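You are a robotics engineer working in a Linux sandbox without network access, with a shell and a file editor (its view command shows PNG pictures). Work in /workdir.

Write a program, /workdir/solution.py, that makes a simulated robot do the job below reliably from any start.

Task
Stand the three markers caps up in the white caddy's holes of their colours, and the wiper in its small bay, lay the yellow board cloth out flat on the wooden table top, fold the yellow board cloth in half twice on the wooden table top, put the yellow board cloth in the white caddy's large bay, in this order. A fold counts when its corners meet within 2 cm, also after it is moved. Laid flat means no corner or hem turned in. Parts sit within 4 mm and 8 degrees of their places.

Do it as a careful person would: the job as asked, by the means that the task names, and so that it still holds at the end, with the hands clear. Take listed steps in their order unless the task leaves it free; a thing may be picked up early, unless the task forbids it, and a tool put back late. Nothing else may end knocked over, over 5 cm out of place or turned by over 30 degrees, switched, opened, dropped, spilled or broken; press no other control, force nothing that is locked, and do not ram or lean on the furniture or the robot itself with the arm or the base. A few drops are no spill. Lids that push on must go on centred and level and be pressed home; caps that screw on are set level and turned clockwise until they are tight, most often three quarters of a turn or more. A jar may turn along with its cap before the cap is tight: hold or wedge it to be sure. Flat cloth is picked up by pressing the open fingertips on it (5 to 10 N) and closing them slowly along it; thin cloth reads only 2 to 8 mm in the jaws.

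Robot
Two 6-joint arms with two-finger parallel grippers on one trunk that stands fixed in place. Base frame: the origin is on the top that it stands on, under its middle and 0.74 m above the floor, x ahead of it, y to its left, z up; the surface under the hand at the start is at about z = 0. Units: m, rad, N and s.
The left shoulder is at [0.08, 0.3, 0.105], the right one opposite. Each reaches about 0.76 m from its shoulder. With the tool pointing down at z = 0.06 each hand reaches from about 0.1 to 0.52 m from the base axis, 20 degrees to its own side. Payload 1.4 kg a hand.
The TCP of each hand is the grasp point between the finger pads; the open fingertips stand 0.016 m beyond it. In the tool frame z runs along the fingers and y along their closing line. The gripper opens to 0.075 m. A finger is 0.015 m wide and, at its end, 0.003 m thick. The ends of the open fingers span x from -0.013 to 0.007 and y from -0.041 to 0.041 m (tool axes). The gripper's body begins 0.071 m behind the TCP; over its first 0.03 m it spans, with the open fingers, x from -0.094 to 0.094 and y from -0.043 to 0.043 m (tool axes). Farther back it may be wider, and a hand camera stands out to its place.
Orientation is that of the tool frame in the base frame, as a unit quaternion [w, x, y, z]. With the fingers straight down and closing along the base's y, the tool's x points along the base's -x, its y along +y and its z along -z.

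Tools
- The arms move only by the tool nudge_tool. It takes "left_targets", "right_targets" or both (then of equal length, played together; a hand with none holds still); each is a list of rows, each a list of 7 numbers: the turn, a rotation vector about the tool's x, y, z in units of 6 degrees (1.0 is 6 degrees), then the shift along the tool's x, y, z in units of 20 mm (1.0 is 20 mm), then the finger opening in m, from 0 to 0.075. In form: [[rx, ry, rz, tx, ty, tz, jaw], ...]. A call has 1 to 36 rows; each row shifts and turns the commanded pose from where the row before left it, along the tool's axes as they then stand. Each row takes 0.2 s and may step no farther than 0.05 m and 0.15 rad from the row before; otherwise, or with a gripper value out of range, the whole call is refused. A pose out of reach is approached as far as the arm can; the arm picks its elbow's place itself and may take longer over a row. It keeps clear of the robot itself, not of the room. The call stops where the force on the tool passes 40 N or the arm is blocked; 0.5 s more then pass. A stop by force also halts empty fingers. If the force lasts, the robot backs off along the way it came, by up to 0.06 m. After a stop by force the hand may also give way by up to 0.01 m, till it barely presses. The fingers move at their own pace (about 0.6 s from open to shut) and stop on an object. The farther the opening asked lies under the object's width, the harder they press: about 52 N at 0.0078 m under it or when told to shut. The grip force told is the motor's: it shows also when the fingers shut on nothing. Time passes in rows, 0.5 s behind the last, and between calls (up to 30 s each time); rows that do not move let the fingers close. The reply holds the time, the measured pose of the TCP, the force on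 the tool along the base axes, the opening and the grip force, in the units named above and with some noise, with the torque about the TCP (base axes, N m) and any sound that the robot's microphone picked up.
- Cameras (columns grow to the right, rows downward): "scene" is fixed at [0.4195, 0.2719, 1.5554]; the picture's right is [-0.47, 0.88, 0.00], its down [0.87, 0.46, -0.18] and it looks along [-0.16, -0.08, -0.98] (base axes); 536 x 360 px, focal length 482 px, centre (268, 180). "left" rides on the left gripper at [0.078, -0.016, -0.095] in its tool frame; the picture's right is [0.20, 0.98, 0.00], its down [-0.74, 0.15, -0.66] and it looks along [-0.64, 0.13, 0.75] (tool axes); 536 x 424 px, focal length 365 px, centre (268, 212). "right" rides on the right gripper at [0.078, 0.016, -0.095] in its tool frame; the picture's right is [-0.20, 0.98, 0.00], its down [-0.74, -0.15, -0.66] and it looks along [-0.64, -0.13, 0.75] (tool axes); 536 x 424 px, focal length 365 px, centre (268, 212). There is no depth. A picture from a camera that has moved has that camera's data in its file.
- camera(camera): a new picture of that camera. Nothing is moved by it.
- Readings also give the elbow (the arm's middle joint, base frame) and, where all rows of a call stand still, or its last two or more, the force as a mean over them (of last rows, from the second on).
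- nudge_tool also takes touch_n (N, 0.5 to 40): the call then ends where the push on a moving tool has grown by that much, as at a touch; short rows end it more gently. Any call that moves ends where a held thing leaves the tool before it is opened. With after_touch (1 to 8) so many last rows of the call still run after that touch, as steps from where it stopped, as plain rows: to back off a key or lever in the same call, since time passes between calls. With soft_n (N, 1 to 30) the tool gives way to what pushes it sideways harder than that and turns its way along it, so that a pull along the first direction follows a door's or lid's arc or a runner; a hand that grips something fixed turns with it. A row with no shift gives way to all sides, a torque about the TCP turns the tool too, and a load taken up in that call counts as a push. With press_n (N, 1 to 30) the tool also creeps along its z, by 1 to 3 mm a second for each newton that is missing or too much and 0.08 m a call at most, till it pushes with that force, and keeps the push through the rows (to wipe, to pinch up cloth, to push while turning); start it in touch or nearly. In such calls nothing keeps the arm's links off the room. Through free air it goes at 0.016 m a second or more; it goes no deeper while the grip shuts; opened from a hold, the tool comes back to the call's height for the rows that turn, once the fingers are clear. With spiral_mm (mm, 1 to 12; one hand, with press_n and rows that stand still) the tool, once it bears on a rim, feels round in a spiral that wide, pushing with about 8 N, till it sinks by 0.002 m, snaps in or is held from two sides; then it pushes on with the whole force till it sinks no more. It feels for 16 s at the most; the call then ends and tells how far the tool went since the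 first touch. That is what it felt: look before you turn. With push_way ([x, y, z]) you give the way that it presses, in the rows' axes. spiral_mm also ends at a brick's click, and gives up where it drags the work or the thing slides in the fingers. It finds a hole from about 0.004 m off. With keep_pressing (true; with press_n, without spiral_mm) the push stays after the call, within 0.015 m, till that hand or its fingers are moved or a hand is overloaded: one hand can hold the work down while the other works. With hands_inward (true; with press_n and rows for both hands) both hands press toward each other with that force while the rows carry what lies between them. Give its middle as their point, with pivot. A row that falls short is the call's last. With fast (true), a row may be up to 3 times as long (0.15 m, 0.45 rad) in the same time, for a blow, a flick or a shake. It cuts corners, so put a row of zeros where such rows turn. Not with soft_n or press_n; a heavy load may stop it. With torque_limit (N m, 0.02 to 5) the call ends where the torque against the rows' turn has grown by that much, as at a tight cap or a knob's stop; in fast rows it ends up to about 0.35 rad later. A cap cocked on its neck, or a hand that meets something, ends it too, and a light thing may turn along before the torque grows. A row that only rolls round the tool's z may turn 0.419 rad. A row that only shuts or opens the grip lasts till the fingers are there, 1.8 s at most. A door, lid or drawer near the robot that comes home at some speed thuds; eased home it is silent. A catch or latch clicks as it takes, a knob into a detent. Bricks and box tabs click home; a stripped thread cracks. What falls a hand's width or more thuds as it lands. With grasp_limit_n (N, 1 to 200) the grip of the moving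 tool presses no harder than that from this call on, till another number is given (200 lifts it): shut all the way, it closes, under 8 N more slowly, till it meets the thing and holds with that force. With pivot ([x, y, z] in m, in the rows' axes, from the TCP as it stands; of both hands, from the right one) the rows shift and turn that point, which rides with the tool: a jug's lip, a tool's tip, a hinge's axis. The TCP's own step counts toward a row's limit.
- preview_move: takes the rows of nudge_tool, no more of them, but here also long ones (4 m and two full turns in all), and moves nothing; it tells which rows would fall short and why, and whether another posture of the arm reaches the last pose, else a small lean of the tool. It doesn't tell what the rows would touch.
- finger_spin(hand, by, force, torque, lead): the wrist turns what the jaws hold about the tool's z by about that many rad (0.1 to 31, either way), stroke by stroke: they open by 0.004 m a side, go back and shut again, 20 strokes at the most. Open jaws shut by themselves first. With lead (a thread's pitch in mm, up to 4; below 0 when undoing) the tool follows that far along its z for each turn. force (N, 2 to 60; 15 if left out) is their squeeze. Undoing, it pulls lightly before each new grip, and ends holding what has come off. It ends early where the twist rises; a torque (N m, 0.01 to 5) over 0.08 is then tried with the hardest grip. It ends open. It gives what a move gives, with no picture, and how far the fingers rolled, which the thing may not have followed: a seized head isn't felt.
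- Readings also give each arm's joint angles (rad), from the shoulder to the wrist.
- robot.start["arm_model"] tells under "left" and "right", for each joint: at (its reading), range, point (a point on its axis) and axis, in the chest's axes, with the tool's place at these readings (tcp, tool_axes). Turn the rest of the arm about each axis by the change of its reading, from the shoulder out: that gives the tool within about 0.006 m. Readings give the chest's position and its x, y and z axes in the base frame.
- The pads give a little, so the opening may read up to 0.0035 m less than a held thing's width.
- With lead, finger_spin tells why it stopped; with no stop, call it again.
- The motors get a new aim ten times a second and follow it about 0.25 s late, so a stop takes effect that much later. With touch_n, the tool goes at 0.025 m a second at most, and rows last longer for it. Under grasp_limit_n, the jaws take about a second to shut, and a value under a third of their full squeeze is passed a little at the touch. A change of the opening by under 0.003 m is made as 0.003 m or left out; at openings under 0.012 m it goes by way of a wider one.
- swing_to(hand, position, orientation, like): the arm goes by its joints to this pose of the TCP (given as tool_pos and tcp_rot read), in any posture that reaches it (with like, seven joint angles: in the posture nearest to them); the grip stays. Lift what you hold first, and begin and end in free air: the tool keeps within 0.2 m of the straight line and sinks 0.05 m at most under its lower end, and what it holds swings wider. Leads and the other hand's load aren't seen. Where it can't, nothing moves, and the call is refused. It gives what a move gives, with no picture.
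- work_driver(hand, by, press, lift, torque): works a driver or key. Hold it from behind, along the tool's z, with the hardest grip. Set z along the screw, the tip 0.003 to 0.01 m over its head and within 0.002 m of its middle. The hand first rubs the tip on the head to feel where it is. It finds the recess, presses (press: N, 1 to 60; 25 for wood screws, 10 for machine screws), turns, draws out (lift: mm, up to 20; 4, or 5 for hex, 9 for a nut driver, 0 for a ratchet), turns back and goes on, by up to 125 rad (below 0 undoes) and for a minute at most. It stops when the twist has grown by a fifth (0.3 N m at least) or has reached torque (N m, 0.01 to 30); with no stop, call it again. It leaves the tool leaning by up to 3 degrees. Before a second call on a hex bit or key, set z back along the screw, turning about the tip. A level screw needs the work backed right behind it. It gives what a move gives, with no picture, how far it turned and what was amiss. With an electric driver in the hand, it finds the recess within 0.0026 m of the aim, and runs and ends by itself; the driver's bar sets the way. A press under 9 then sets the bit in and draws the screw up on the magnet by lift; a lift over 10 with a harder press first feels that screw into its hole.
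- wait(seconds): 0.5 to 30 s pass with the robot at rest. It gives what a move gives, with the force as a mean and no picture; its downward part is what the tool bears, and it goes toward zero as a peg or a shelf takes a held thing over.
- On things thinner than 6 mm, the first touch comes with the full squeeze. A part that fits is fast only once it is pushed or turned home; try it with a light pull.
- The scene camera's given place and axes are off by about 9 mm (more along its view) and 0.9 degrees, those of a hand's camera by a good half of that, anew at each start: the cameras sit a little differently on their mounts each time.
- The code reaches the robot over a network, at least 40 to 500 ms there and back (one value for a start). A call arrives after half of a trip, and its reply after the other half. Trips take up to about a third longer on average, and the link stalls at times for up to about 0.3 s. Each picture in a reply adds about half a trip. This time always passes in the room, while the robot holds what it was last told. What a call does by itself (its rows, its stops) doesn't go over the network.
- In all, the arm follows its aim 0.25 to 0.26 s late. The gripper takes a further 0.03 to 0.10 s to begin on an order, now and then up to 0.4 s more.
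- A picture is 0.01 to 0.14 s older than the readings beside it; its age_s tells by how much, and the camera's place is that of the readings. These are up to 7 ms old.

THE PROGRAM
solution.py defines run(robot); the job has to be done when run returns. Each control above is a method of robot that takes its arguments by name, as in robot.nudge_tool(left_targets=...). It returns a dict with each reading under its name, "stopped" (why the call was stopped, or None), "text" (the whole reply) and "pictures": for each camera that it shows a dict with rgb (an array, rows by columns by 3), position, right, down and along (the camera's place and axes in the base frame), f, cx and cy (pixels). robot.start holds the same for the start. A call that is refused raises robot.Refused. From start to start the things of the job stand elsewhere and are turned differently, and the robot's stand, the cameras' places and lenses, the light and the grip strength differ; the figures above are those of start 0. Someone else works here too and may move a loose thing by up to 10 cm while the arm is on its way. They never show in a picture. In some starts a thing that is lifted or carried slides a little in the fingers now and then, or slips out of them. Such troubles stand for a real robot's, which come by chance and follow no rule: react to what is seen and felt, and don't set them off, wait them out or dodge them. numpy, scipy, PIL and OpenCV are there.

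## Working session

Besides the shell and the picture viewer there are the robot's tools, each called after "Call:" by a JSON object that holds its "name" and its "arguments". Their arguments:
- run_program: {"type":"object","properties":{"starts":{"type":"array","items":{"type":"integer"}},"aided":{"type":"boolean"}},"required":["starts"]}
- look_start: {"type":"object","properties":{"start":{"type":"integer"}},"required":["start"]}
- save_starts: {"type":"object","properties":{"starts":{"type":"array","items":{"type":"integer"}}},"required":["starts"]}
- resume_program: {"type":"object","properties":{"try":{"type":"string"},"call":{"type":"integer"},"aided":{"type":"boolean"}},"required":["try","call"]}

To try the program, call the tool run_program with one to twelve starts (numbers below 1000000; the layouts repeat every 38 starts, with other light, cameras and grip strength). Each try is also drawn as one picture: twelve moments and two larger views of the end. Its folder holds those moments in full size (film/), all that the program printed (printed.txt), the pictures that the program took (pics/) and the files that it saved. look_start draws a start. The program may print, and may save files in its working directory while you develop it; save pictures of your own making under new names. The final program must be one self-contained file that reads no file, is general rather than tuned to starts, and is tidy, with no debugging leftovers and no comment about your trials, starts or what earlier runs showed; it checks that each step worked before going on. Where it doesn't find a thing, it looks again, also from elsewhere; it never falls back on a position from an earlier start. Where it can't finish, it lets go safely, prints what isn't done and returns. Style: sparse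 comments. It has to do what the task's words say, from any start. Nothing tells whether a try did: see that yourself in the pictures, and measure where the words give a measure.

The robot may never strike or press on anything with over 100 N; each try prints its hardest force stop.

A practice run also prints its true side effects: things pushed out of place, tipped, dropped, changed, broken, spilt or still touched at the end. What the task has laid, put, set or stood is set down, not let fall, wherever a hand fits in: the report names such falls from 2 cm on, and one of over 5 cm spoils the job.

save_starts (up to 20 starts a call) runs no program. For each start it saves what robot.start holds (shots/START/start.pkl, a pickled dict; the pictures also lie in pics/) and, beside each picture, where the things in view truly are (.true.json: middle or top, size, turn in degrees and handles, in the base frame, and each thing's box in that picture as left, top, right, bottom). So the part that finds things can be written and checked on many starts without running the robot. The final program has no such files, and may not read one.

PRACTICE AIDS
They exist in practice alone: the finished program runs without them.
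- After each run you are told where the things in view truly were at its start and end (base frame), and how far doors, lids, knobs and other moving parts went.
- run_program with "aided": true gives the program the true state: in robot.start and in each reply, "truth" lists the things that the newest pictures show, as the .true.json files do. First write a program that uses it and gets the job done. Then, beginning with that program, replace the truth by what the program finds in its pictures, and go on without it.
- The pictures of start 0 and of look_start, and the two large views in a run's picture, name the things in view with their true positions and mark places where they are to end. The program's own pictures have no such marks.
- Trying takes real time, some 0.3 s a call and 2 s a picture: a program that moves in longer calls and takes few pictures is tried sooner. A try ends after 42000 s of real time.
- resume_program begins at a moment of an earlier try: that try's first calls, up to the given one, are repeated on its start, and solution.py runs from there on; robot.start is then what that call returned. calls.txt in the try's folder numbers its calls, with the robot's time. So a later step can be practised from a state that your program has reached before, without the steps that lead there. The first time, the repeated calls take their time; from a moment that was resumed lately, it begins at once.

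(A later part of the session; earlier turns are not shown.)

```bash
cd /workdir; cat dev/src/j_cloth.py
```

```text
AHEAD, LEFT = heading(0), heading(np.pi / 2)
HEM_INSET, LAYING_INSET, HEM_LEAN = 0.045, 0.062, rad(17)
PASSES = 24


def square_at(middle, depth=CLOTH_SIDE, width=CLOTH_SIDE):
    return [middle + AHEAD * x * depth / 2 + LEFT * y * width / 2 for x, y in ((-1, 1), (-1, -1), (1, -1), (1, 1))]


class Cloth:
    """Spreads, folds and stows the cloth."""

    def __init__(self, bench):
        self.bench, self.body, self.hands = bench, bench.body, Hands(bench)
        self.left, self.right = bench.left, bench.right
        self.spot, self.table_edge, self.setbacks, self.shares = None, None, 0, []
        self.sides = cycle(rad([0, -50, 40]))

    def find_spot(self):
        """Picks the free place, before both arms and at the table's far edge, where the cloth is to lie."""
        views = self.hands.look_at({self.left: np.array([0.42, 0.2, 0]), self.right: np.array([0.3, -0.06, 0])})
        bare, ranges = top_view(views, ["wood", "yellow"], 0.0)
        blocked = cv2.morphologyEx(np.uint8((bare < 0.5) & (ranges < 2)), cv2.MORPH_OPEN, np.ones((5, 5), np.uint8)) > 0
        beyond = np.where(blocked & (TABLE.x > 0.35), TABLE.x, 0.5).min(1)
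        self.table_edge = float(np.median(beyond[np.abs(TABLE.y[:, 0] - 0.15) < 0.1]))
        x = self.table_edge - 0.017 - CLOTH_SIDE / 2
        clutter = TABLE.y[blocked & (np.abs(TABLE.x - x) < CLOTH_SIDE / 2) & (TABLE.y < 0.02)]
        self.spot = np.array([x, max(0.1, clutter.max(initial=-1) + 0.012 + CLOTH_SIDE / 2), 0])

    def lay(self, span, turning, aside=0.0, draw=0.025):
        """Lets the cloth hang from both hands and draws it over the table's edge onto its spot; from higher up, it comes nearer."""
        hands, left, right, (x, y, _) = self.hands, self.left, self.right, self.spot + aside * LEFT
        start, line = (tips_of(left) + tips_of(right)) / 2, bearing(tips_of(left) - tips_of(right))
        yaws = {arm: yaw_of(arm) + (np.pi / 2 - line) * (arm in turning) for arm in (left, right)}
        out, near = self.table_edge + 0.055, x - CLOTH_SIDE / 2 + 0.018
        span = max(span, 0.175)
        lean = HEM_LEAN + 3.5 * max(0.205 - span, 0)

        def abreast(*middles):
            return {arm: [(middle + sign * LEFT * span / 2, yaws[arm], toward(-sign * LEFT, lean)) for middle in middles]
                    for arm, sign in ((left, 1), (right, -1))}

        halfway = heading((line + np.pi / 2) / 2) * span / 2
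        lifts = {arm: [(at_height(start + sign * halfway, 0.16), yaw_of(arm), toward(-sign * unit(halfway), lean))]
                 for arm, sign in ((left, 1), (right, -1))}
        hands.carry({arm: lifts[arm] + route for arm, route in abreast((0.42, y, 0.34), (out, y, 0.34)).items()}, 0.2)
        hands.carry(abreast((out, y, 0.17), (near + max(0.055 - draw, 0), y, draw), (near, y, 0.012)), 0.2)
        hands.let_go([left, right], 0.034, -0.008 * AHEAD)

    def first_hold(self, outline, way):
        """A grasp on the outline, toward this way but within easy reach and away from the markers."""
        points = outline.points
        reach = np.linalg.norm(points - self.left.base, axis=1)
        flaws = [0.17 - reach, reach - 0.42, points[:, 0] - self.table_edge + 0.03]
        flaws += [0.17 - np.linalg.norm(points[:, :2] - post[:2], axis=1) for post in self.body.posts]
        best = int(np.argmax(points @ way))
        steps = np.abs(wrap(np.arange(len(points)) - best - 40 * (outline.share > 0.45), len(points)))
        index = int(np.argmin(steps * TABLE.step + 10 * np.maximum(flaws, 0).sum(0)))
        return Grasp(points[index], outline.inward(index), 0.028, tilt=rad(3.5))

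    def unfurl(self, outline):
        """Hung from any point, the cloth ends in a corner; hung from both of them, in a corner next to that one."""
        hands, left, right, (x, y, _) = self.hands, self.left, self.right, self.spot
        self.body.park(right)
        hands.scoop({left: self.first_hold(outline, heading(next(self.sides)))})
        top = self.spot + [0.025, 0, 0.6]
        hands.carry({left: [(at_height(tips_of(left), 0.25), yaw_of(left), UPRIGHT), (top, bearing(top - left.base), UPRIGHT)]}, 0.22)
        hands.catch(right, tips_of(left))
        reach, out = heading(rad(80)) * min(distance(tips_of(left), tips_of(right)) - 0.03, 0.3) / 2, self.table_edge + 0.07
        for middles in ([(x + 0.1, y + 0.07, 0.34), (out, y + 0.06, 0.32)], [(out, y + 0.06, 0.16), (x - 0.11, y + 0.08, 0.03)]):
            hands.carry({left: [(middle + reach, 0.0, UPRIGHT) for middle in middles],
                         right: [(middle - reach, rad(80), toward(heading(1.2), rad(25))) for middle in middles]}, 0.2)
        hands.let_go([left])
        third = hands.find_tip(left, np.cross(unit(reach), UP), np.array([x + 0.08, y + 0.04, 0]))
        hem = max(third.edges, key=lambda edge: edge @ (tips_of(right) - third.tip))
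        hands.scoop({left: Grasp(third.tip + 0.04 * hem, unit(third.inward - hem * (third.inward @ hem)))})
        self.lay(min(distance(tips_of(left), tips_of(right)) + 0.045, CLOTH_SIDE - 0.07), [left], 0.015, 0.09)

    def hem_grasps(self, quad, side, left_inset, *how):
        """Both hands on the near or the far hem, away from its corners so that these stay flat."""
        return {arm: Grasp(quad.on_side(side, sign * inset), quad.inward[side], *how, yaw=bearing(sign * quad.along[side]), lean=HEM_LEAN)
                for arm, sign, inset in ((self.left, 1 - side, left_inset), (self.right, side - 1, HEM_INSET))}

    def spread(self, outline, quad):
        """Lays the cloth anew from its better hem or, if it is bunched or that doesn't help, from scratch."""
        flaws = {side: abs(quad.lengths[side] - CLOTH_SIDE) + quad.dents[side] + 0.01 * (side == 0) for side in (0, 2)}
        sides = [0] if quad.corners[:, 0].max() > self.table_edge - 0.012 else sorted(flaws, key=flaws.get)
        side = sides[self.setbacks // 2 % len(sides)]
        needed = min(self.shares[-1] + 0.03, 0.9) if self.shares else 0.52
        if quad.share > needed and flaws[side] < 0.08 and self.setbacks < 4 and len(self.shares) < 5:
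            self.hands.scoop(self.hem_grasps(quad, side, LAYING_INSET))
            span = max(distance(tips_of(self.left), tips_of(self.right)), min(quad.lengths[side], CLOTH_SIDE) - LAYING_INSET - HEM_INSET)
            self.lay(span, [self.left, self.right], (HEM_INSET - LAYING_INSET) / 2)
            self.shares.append(quad.share)
        else:
            self.shares = []
            self.unfurl(outline)

    def stretch(self, corners, way, z, pulls=None):
        """Pats down the corners of a hem, pulls it along if asked, and strokes it out to them. Each arm has a corner and the way out to it."""
        self.hands.pat({arm: (corner - 0.011 * (out + way), unit(out + way)) for arm, (corner, out) in corners.items()}, z)
        self.hands.touch({arm: (corner - 0.06 * out - 0.014 * way, way) for arm, (corner, out) in corners.items()}, z)
        self.hands.stroke({arm: [pulls[arm] if pulls else STILL, 0.058 * out] for arm, (_, out) in corners.items()})

    def smooth(self, quad):
        """Pulls the open cloth square onto its spot and smooths its near hem."""
        grasps, skew = self.hem_grasps(quad, 0, HEM_INSET), bearing(quad.inward[0] - quad.inward[2])
        self.left.jaw = self.right.jaw = 0.004
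        self.body.travel({arm: first_in_reach(arm, grasp.poses(arm), 0.04) @ BACKED for arm, grasp in grasps.items()})
        points = np.array([grasp.point for grasp in grasps.values()])
        pulls = self.spot + (points - quad.corners.mean(0)) @ rot(skew * UP) - points
        pulls[:, 0] = np.maximum(pulls[:, 0] - max(pulls[:, 0].max(), 0), np.minimum(0.178 - points[:, 0], 0))
        pulls[:, 1] = np.clip(pulls[:, 1].mean(), -0.015, 0.015)
        self.stretch({self.left: (quad.corners[0], -quad.along[0]), self.right: (quad.corners[1], quad.along[0])},
                     -quad.inward[0], 0.002, dict(zip(grasps, pulls)))

    def fold_over(self, quad, side, grasps, z, peak, overhang, follow=0.0):
        """Lays this side on the opposite one. The hem comes to lie beyond the fingertips, which stop short by that.
        Returns the way that it went and, for each arm, the corner and the way out to it."""
        hands, way, along = self.hands, unit(quad.inward[side] - quad.inward[side - 2]), -quad.along[side - 2]
        hands.scoop(grasps, z, follow)
        insets = {arm: (grasp.point - quad.corners[side + (arm is self.right)]) @ quad.along[side] for arm, grasp in grasps.items()}
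        outs = {arm: -along * np.sign(inset) for arm, inset in insets.items()}
        corners = {arm: quad.corners[side - 1 - (arm is self.right)] for arm in grasps}
        yaws = {arm: yaw_of(arm) for arm in grasps}

        def swing(*places):
            ends = {arm: corners[arm] + along * insets[arm] - way * overhang[0] - outs[arm] * overhang[1] for arm in grasps}
            hands.carry({arm: [(grasp.point + (ends[arm] - grasp.point) * share + min(height, peak) * UP, yaws[arm], toward(-outs[arm], grasp.lean))
                               for share, height in places] for arm, grasp in grasps.items()}, 0.13)

        swing((0.12, 0.04), (0.25, 0.072), (0.5, 0.1), (0.72, 0.078))
        if len(grasps) == 1 and Outline([hands.look()], z).cover(quad, side, 0.055) > 0.08:
            swing((0.5, 0.1), (0.27, 0.07), (0.1, 0.03), (0.06, 0.011))
            hands.let_go(list(grasps), aside=-0.012 * way)
            raise Setback("a layer was left behind")
        for places in ([(0.95, 0.033), (1.0, 0.011)], [(1.0, 0.011)]):
            corners = {arm: hands.sight(arm, corners[arm], way, outs[arm], z) for arm in grasps}
            swing(*places)
        hands.let_go(list(grasps), aside=0.012 * way)
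        return {arm: (corners[arm], outs[arm]) for arm in grasps}, way

    def fold_once(self, quad):
        """Lays the near half on the far half."""
        self.shares = []
        self.stretch(*self.fold_over(quad, 0, self.hem_grasps(quad, 0, HEM_INSET, 0.016, 0.009), 0.002, 0.08, (0.015, 0)), 0.004)

    def fold_again(self, strip):
        """Lays the left half on the right half."""
        self.body.park(self.right)
        grasp = Grasp(strip.on_side(3, 0.068), strip.inward[3], 0.023, tilt=rad(4.7))
        corners, way = self.fold_over(strip, 3, {self.left: grasp}, 0.004, 0.04, (0.009, 0.003))
        for inset, approach in ((HEM_INSET, 0), (0.011, 1)):
            self.hands.pat({arm: (corner - inset * out - 0.011 * way, unit(way + approach * out)) for arm, (corner, out) in corners.items()}, 0.008)

    def stow(self, packet):
        """Draws the folded cloth by its spine over the rim and into the bay."""
        hands, arm = self.hands, self.left
        self.bench.caddy_in(self.bench.look_over(arm, apply(self.bench.caddy, LARGE_BAY), back=0.13))
        bay, across = apply(self.bench.caddy, LARGE_BAY * [1, 1, 0]), self.bench.caddy[:3, 1]
        hands.scoop({arm: Grasp(packet.on_side(3, packet.lengths[3] / 2), packet.inward[3], 0.025, 0.011, rad(9))}, 0.008, 0.026)
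        way = across * np.sign(across[1])
        yaw = yaw_of(arm) + wrap(bearing(way) - bearing(-packet.inward[3]))
        first = (tips_of(arm) + 0.03 * UP - 0.02 * packet.inward[3], yaw_of(arm), UPRIGHT)
        hands.carry({arm: [first] + [(bay + way * s + z * UP, yaw, UPRIGHT) for s, z in ((-0.25, 0.04), (-0.13, 0.06), (-0.03, 0.06))]})
        hands.carry({arm: [(bay + way * s + z * UP, yaw, UPRIGHT) for s, z in ((0.04, 0.04), (0.062, 0.018))]}, 0.08)
        hands.let_go([arm], 0.03)
        return bay

    def is_stowed(self, outline):
        inside = apply(inverse(self.bench.caddy), outline.points) - LARGE_BAY
        return outline.share > 0.18 and np.abs(inside[:, :2]).max() < BAY_HALF + 0.008

    def set_down(self):
        """Draws whatever is still held onto the table and takes the hands off it."""
        arms = [self.left, self.right]
        high = [arm for arm in arms if arm.jaw == 0 and tips_of(arm)[2] > 0.07]
        with suppress(Setback):
            if len(high) == 1:
                self.body.park(self.right if self.left in high else self.left)
        if high:
            middle = np.mean([tips_of(arm) for arm in high], 0)
            places = {arm: self.spot + 0.8 * at_height(tips_of(arm) - middle, 0) for arm in high}
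            ends = {arm: np.array([max(place[0] - 0.1, 0.21), place[1], 0.04]) for arm, place in places.items()}
            try:
                self.hands.carry({arm: [(point, yaw_of(arm), UPRIGHT) for point in (at_height(places[arm], middle[2]), ends[arm])] for arm in high})
            except Setback:
                with suppress(Setback):
                    self.body.travel({arm: arm.within_reach(pointing(end + TIP * UP, bearing(end - arm.base))) for arm, end in ends.items()}, 0.15)
        with suppress(Setback):
            self.hands.let_go(arms)

    def put_away(self):
        """Measures the cloth, takes the step that its shape calls for, and so on till it lies folded in the bay."""
        half, looks, folds, is_smooth = CLOTH_SIDE / 2, [], 0, False
        self.find_spot()
        for _ in range(PASSES):
            try:
                outline = self.hands.measure(looks, (0.002, 0.004, 0.008)[folds], -0.1 if folds else 0.08)
                quad = outline.quad(AHEAD)
                looks = square_at(self.spot - 0.03 * AHEAD, 0.23, 0.26)
                if folds == 2 and self.is_stowed(outline):
                    return
                if folds == 2 and self.is_packet(quad) and self.setbacks < 4:
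                    looks = [self.stow(quad)]
                elif folds and quad.measures(half, CLOTH_SIDE, 0.025, 0.025) and self.setbacks < 4:
                    self.fold_again(quad)
                    folds, looks = 2, [quad.corners[2] - 0.07 * AHEAD + 0.04 * LEFT]
                elif is_smooth and self.is_flat(quad) and self.is_handy(quad):
                    self.fold_once(quad)
                    folds, looks = 1, list(quad.corners[2:] - 0.08 * AHEAD)
                elif not is_smooth and self.is_open(quad) and self.is_handy(quad):
                    is_smooth = True
                    self.smooth(quad)
                else:
                    folds, is_smooth = 0, False
                    self.spread(outline, quad)
                self.setbacks = 0
            except Setback:
                self.setbacks += 1
                self.set_down()
        raise Failed("the cloth could not be folded and put away")

    def is_packet(self, quad):
        return quad.measures(CLOTH_SIDE / 2, CLOTH_SIDE / 2, 0.03, 0.025)

    def is_open(self, quad):
        return quad.measures(CLOTH_SIDE, CLOTH_SIDE, 0.045, 0.03) and quad.share > 0.92

    def is_flat(self, quad):
        return quad.measures(CLOTH_SIDE, CLOTH_SIDE, 0.03, 0.022) and quad.share > 0.92 and quad.blunts.max() < 0.02

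    def is_handy(self, quad):
        xs = quad.corners[:, 0]
        return np.abs(quad.corners - square_at(self.spot)).max() < 0.065 and xs.min() > 0.166 and xs.max() < self.table_edge + 0.012
```

```bash
cd /workdir; cat dev/src/i_hands.py
```

```text
FINGER_END = np.array([0.003, 0, TIP])
UPRIGHT = STILL = np.zeros(3)
WRIST_TURN = rad(102)
BACKED = frame([0, 0, -0.03], np.eye(3))


def tips_of(arm):
    return apply(arm.pose, FINGER_END)


def tilt_of(arm):
    """The turn that takes an upright hand to this one the shortest way."""
    fingers = arm.pose[:3, 2]
    return unit(np.cross(-UP, fingers)) * np.arccos(np.clip(-fingers[2], -1, 1))


def yaw_of(arm):
    return bearing(-rot(-tilt_of(arm)) @ arm.pose[:3, 0])


def toward(way, angle):
    """The tilt that swings the fingertips this way."""
    return np.cross(way, UP) * angle


def with_tips_at(point, axes):
    return frame(point - axes @ FINGER_END, axes)


def downward(poses):
    """The way down in the axes of hands that are posed alike."""
    return unit(sum(-pose[2, :3] for pose in poses)).tolist()


def holds_cloth(arm):
    return arm.jaw == 0 and arm.width > 0.00015 and arm.squeeze > 4


def hanging_tip(view, line):
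    """Where the lowest point of the hanging cloth is seen, as far off as this upright line, and how wide the cloth looks
    just above it; or None. Cloth seen at a glancing angle is as pale as wood, so only what is above the horizon counts."""
    camera = view.camera
    way, rays = at_height(line - camera.position, 0), camera.rays(np.dstack(np.indices(view.clear.shape)[::-1]))
    points = camera.position + rays * (way @ way / np.maximum(rays @ way, 1e-6))[..., None]
    aside = (points - line) @ np.cross(UP, unit(way))
    zone = (view.clear > 0.5) & (np.abs(aside) < 0.13) & (points[..., 2] > camera.position[2] - 0.004)
    labels, count = ndimage.label(zone & (view.likeness("yellowish") > 0.5))
    cloth = (labels > 0) & (np.bincount(labels[view.likeness("yellow") > 0.5], minlength=count + 1)[labels] >= 30)
    if not cloth.any():
        return None
    points, aside = points[cloth], aside[cloth]
    lowest = points[:, 2].argmin()
    band = (np.abs(points[:, 2] - points[lowest, 2] - 0.018) < 0.002) & (np.abs(aside - aside[lowest]) < 0.04)
    return points[lowest], np.ptp(aside[band]) if band.any() else 0.0


def edge_on(sights):
    """The yaw along which a flap looks narrowest, from ways that it was seen along and its widths."""
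    yaws = rad(np.arange(0, 180, 5))
    shapes = np.abs(np.sin(yaws[:, None] - [bearing(way) for _, way, _ in sights])) + 0.15
    return yaws[np.argmax(shapes @ [width for *_, width in sights] / np.linalg.norm(shapes, axis=1))]


class Grasp:
    """Where to take the cloth: across a point of its outline, closing along the way inward. One fingertip comes down
    on the table, a gap before the outline, the other one so deep on the cloth. With no yaw given it may close askew."""

    def __init__(self, point, inward, depth=0.021, gap=0.008, tilt=rad(2.8), yaw=None, lean=0.0):
        self.point, self.inward, self.yaw, self.lean = point, inward, yaw, lean
        self.jaw, self.gap, self.tilt = depth + gap, gap, tilt

    def poses(self, arm):
        out, is_free = unit(self.point - arm.base), self.yaw is None
        wanted = bearing(out) if is_free else self.yaw
        options = (product((0, 15, -15, 30, -30, 45, -45), (0, 5, -5, 10, -10, 15, 20, 25, -15, -20), (0, 180)) if is_free
                   else product((0, 10, -10, 20, -20), range(0, 25, 4), [0]))
        for turn, lean, flip in rad(sorted(options, key=lambda option: np.abs(option) @ [1.5, 1.2, 0.1])):
            inward = rot(turn * UP) @ self.inward
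            yaw = wanted + wrap(bearing(inward) + np.pi / 2 - wanted, np.pi) + flip
            axes = rot(toward(inward, self.tilt)) @ pointing(UP, yaw, self.lean + lean)[:3, :3]
            yield with_tips_at(self.point - inward * self.gap + axes[:, 1] * np.sign(axes[:, 1] @ inward) * self.jaw / 2, axes)


def first_in_reach(arm, poses, margin):
    """The first of these grasps that the hand can hover over, press down in and lift."""
    for pose in poses:
        joints = arm.solve(pose @ BACKED, margin=margin)
        if joints is not None and all(arm.solve(shifted(pose, z * UP), joints, margin) is not None for z in (-0.003, 0.014)):
            return pose
    raise Setback(f"the {arm.side} hand cannot reach the cloth")


class Hands:
    """Looks at, pinches and carries cloth."""

    def __init__(self, bench):
        self.bench, self.body = bench, bench.body
        self.left, self.right = bench.left, bench.right

    def postures(self, arm, rows):
        """Joint readings for rows of fingertip position, yaw and tilt, leaning outward by as little more as it takes."""
        route, lean = [arm.joints], 0.0
        for row in rows:
            out, axes = unit(at_height(row, 0) - arm.base), rot(row[4:]) @ pointing(UP, row[3])[:3, :3]
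            for lean in np.arange(max(lean - rad(7.5), 0), rad(116), rad(2.5)):
                joints = arm.solve(with_tips_at(row[:3], rot(toward(out, lean)) @ axes), route[-1], 0.06)
                if joints is not None:
                    break
            else:
                raise Setback(f"the {arm.side} hand cannot reach {np.round(row[:3], 2)}")
            route.append(joints)
        return route

    def carry(self, routes, speed=0.15):
        """Moves the fingertips in straight lines through each arm's list of (point, yaw, tilt)."""
        stops = {arm: np.array([np.hstack(stop) for stop in [(tips_of(arm), yaw_of(arm), tilt_of(arm))] + route])
                 for arm, route in routes.items()}
        counts = np.max([np.linalg.norm(np.diff(rows[:, :3], axis=0), axis=1) for rows in stops.values()], 0) // 0.03 + 1
        joints = {}
        for arm, rows in stops.items():
            out = np.array([bearing(row[:3] - arm.base) for row in rows])
            rows[:, 3] = out + wrap(rows[:, 3] - out)
            rows[1:, 3] = np.clip(rows[:, 3], out - WRIST_TURN, out + WRIST_TURN)[1:]
            joints[arm] = self.postures(arm, np.concatenate([np.linspace(a, b, int(count) + 1)[1:]
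                                                             for a, b, count in zip(rows, rows[1:], counts)]))
        holding, done = [arm for arm in routes if holds_cloth(arm)], 0
        for _ in range(3):
            stopped = self.body.follow({arm: route[min(done + 1, len(route) - 1):] for arm, route in joints.items()}, speed)
            if not all(map(holds_cloth, holding)):
                raise Setback("the cloth slipped out")
            if not stopped:
                return
            done = int(np.argmin(sum(np.linalg.norm(np.subtract(route, arm.joints), axis=1) for arm, route in joints.items())))
        raise Setback(stopped)

    def shift(self, arms, step):
        self.carry({arm: [(tips_of(arm) + step, yaw_of(arm), tilt_of(arm))] for arm in arms})

    def let_go(self, arms, jaw=0.04, aside=STILL):
        """Opens the jaws and lifts the hands. Moving aside meanwhile gives a hem room to spring flat."""
        self.body.grip({arm: 0.013 if aside.any() else jaw for arm in arms})
        for arm in arms:
            arm.jaw = jaw
        if aside.any():
            self.shift(arms, aside)
        self.shift(arms, 0.05 * UP + aside)

    def touch(self, places, z):
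        """Lays the shut fingertips on each arm's point. They come in an arc, going the given way, to push over what stands up."""
        for arm in places:
            arm.jaw = 0.004
        for arc in ([(0.03, 0.04)], [(0.024, 0.026), (0.012, 0.012), (0, 0), (0, -0.001)]):
            self.carry({arm: [(at_height(point - way * back, z + height), yaw_of(arm), tilt_of(arm)) for back, height in arc]
                        for arm, (point, way) in places.items()}, 0.1)

    def pat(self, places, z):
        self.touch(places, z - 0.004)
        self.shift(places, 0.035 * UP)

    def stroke(self, routes):
        """Slides the fingertips through each arm's steps, pressing lightly, and lifts them."""
        counts = np.max([np.linalg.norm(route, axis=1) for route in routes.values()], 0) // 0.011 + 1
        paths = {arm: np.cumsum([STILL] * 3 + [step / count for step, count in zip(route, counts) for _ in range(int(count))], 0)
                 for arm, route in routes.items()}
        self.body.play({arm: [shifted(arm.read_pose, step) for step in path] for arm, path in paths.items()},
                       press_n=2, push_way=downward(arm.pose for arm in routes))
        self.body.play({arm: [shifted(arm.read_pose, height * UP) for height in (0.015, 0.03, 0.05)] for arm in routes})

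    def sight(self, arm, corner, way, out, z):
        """Where a corner that points this way and outward truly is, as far as the hand's camera shows it."""
        outline = Outline([self.look(arm)], z)
        hem, tip = outline.edge(corner - 0.024 * out, -way, 0.045), outline.tip(way + out)
        if hem is not None:
            corner = corner + way * ((hem - corner) @ way)
        if tip is not None and distance(tip.tip, corner) < 0.025:
            corner = corner + out * ((tip.tip - corner) @ out + 0.002)
        return corner

    def scoop(self, grasps, z=0.002, follow=0.0):
        """Takes the cloth; a hand that has closed on nothing tries again, a little deeper."""
        missed = grasps
        for _ in range(3):
            poses = self.hover(missed, z)
            self.pinch(missed, poses, follow)
            missed = {arm: grasp for arm, grasp in grasps.items() if not holds_cloth(arm)}
            if not missed:
                return
            for grasp in missed.values():
                grasp.jaw += 0.004
        raise Setback("the fingers closed on nothing")

    def hover(self, grasps, z):
        """Brings the open hands over their grasps and looks where the outline is. Returns the poses to press in."""
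        for arm, grasp in grasps.items():
            arm.jaw = grasp.jaw
        self.body.travel({arm: first_in_reach(arm, grasp.poses(arm), 0.04) @ BACKED for arm, grasp in grasps.items()})
        poses = {}
        for arm, grasp in grasps.items():
            grasp.point = Outline([self.look(arm)], z).edge(grasp.point, grasp.inward)
            if grasp.point is None:
                raise Setback("the cloth has moved")
            axes = arm.pose[:3, :3]
            poses[arm] = first_in_reach(arm, sorted(grasp.poses(arm), key=lambda pose: distance(pose[:3, :3], axes)), 0.0)
        return poses

    def pinch(self, grasps, poses, follow):
        """Presses the open fingertips down, closes them slowly, following inward meanwhile if asked, and lifts them a little."""
        body = self.body
        body.glide({arm: [shifted(pose, 0.01 * UP), shifted(pose, -0.003 * UP)] for arm, pose in poses.items()}, 0.07)
        press = dict(press_n=6, push_way=downward(poses.values()))
        body.grip({arm: arm.jaw for arm in poses}, 2, **press)
        for arm, grasp in grasps.items():
            grasp.point = at_height(tips_of(arm), 0) + grasp.inward * ((grasp.point - tips_of(arm)) @ grasp.inward)
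        shares = np.arange(1, 5) / 4 if follow else np.ones(1)
        stopped = body.play({arm: [shifted(arm.read_pose, grasp.inward * share * follow) for share in shares]
                             for arm, grasp in grasps.items()}, np.r_[1 - 0.8 * shares[:-1], 0], **press)
        for _ in range(3):
            stopped = stopped and body.grip({arm: 0.0 for arm in poses}, 2, **press)
        # Pressing leaves the aim far under the table top; a call of its own brings it back.
        lift = ((0.012, 0), (0.024, 0.002), (0.034, 0.007))
        body.play({arm: [shifted(arm.read_pose, height * UP + slack * grasp.inward * (not follow)) for height, slack in lift]
                   for arm, grasp in grasps.items()})

    def catch(self, arm, top):
        """Takes the lowest corner of the cloth that hangs from this point, with the jaws along its faces."""
        tip, out, sights, jammed = top - 0.35 * UP, bearing(top - arm.base), {}, np.inf
        arm.jaw = JAW_OPEN
        for count, turn in enumerate(rad([-25, 10, 45, 10] * 4)):
            self.body.travel({arm: arm.within_reach(pointing(tip - 0.125 * heading(out + turn) + 0.025 * UP, out + turn, rad(75)))})
            view = self.look(arm)
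            eye, seen, miss = view.camera.position, hanging_tip(view, tip), np.inf
            if seen is None or seen[0][2] < eye[2]:
                tip = tip + 0.07 * UP if seen is None else seen[0] - 0.04 * UP
            else:
                sights[turn] = (eye, unit(seen[0] - eye), seen[1])
                tip, miss = crossing([sight[:2] for sight in sights.values()]) if len(sights) > 1 else (seen[0], np.inf)
            tip = np.clip(tip, top - [0.08, 0.08, 0.42], top + [0.08, 0.08, -0.2])
            if len(sights) == 3 and miss < 0.006 + 0.0006 * count:
                jammed, sights = self.close_on(arm, tip, edge_on(sights.values()), jammed), {}
                if holds_cloth(arm):
                    return
        raise Setback("the hanging corner was not caught")

    def close_on(self, arm, tip, best, jammed):
        """Shuts the jaws on the hanging tip, along a yaw near the best one, which it returns. The hand comes from below,
        so that it pushes nothing aside, and lets go unless it holds the tip flat."""
        options = product(bearing(tip - arm.base) + rad(np.arange(-55, 61, 5)), rad([116, 110, 104, 98, 90]))
        for yaw, lean in sorted(options, key=lambda way: abs(wrap(way[0] - best, np.pi)) - 2 * way[1] + (abs(way[0] - jammed) < 0.6)):
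            axes = pointing(UP, yaw, lean)[:3, :3]
            grasp = frame(tip - axes @ [0.003, 0, 0], axes)
            back = shifted(grasp, -0.1 * heading(yaw) - 0.015 * UP)
            postures = (arm.solve(pose, margin=0.06) for pose in (grasp, back))
            if apply(back, HAND_POINTS)[:, 2].min() > 0.065 and all(
                    joints is not None and self.body.gap(self.left.joints, joints) > ARM_GAP for joints in postures):
                self.body.travel({arm: back})
                self.body.go(arm, grasp, speed=0.08)
                self.body.play({arm: [arm.read_pose] * 4}, [0.75, 0.5, 0.25, 0])
                if not holds_cloth(arm) or arm.width > 0.0045:
                    self.body.grip({arm: JAW_OPEN})
                    self.body.go(arm, back)
                return yaw
        raise Setback("the hanging corner is out of reach")

    def look(self, arm=None):
        view = self.bench.look(arm)
        for other in (self.left, self.right):
            if other is not arm:
                view.hide(other.skeleton(other.joints), 0.055)
        return view

    def viewpoint(self, arm, point):
        """Joint readings that have the point in the upper half of the picture, clear of the fingers."""
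        out, near = bearing(point - arm.base), 0.215 - distance(point[:2], arm.base[:2])
        yaw = out - np.sign(arm.base[1]) * rad(75) * (near > 0)
        for lean in rad(np.arange(0, 60, 3)):
            pose = pointing(0.125 * UP, yaw, lean)
            eye = pose @ arm.mount
            ray = eye[:3, :3] @ [0, -0.28, 1]
            pose = shifted(pose, at_height(point - eye[:3, 3] + ray * eye[2, 3] / ray[2], 0) + max(near, 0) * heading(out))
            joints = arm.solve(self.body.over_posts(pose), margin=0.04)
            if joints is not None:
                return joints
        raise Setback(f"the {arm.side} hand cannot look at {np.round(point, 2)}")

    def look_at(self, points):
        """A view of each arm's point."""
        postures = {arm: self.viewpoint(arm, point) for arm, point in points.items()}
        if len(points) > 1 and self.body.gap(postures[self.left], postures[self.right]) < ARM_GAP:
            return [view for arm in points for view in self.look_at({arm: points[arm]})]
        for arm in points:
            arm.jaw = JAW_OPEN
        self.body.travel(postures)
        return [self.look(arm) for arm in points]

    def look_around(self, points, divide=0.08):
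        """Views of all the points, each by the arm on its side of the divide."""
        queues = {self.left: [p for p in points if p[1] > divide], self.right: [p for p in points if p[1] <= divide]}
        views = []
        while any(queues.values()):
            views += self.look_at({arm: queue.pop(0) for arm, queue in queues.items() if queue})
        return views

    def measure(self, points, z=0.002, divide=0.08):
        """The cloth's whole outline. The looks begin at these points."""
        views, visited = self.look_around(points, divide), list(points)
        if not views or not Outline(views).found:
            self.look()
            self.bench.views = self.bench.views[:1]
            visited.append(self.bench.search("cloth", cloth_middle, ["yellow"]))
            views += self.look_around(visited[-1:], divide)
        for _ in range(5):
            outline = Outline(views, z)
            blind = outline.points[outline.ranges > 0.4]
            novelty = np.linalg.norm(blind[:, None] - visited, axis=2).min(1)
            if len(blind) < 12 or novelty.max() < 0.05:
                break
            visited.append(blind[np.argsort(novelty)[len(blind) * 3 // 4]])
            views += self.look_around(visited[-1:], divide)
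        return Outline(views, z)

    def find_tip(self, arm, way, near):
        """The corner of the cloth that reaches farthest this way."""
        views = []
        for _ in range(5):
            views += self.look_at({arm: near})
            outline = Outline(views)
            corner = outline.tip(way)
            if corner is not None and distance(corner.tip, near) < 0.05:
                return corner
            near = outline.points[np.argmax(outline.points @ way)] if outline.found else near - 0.08 * way
        raise Setback("no corner was found")
```

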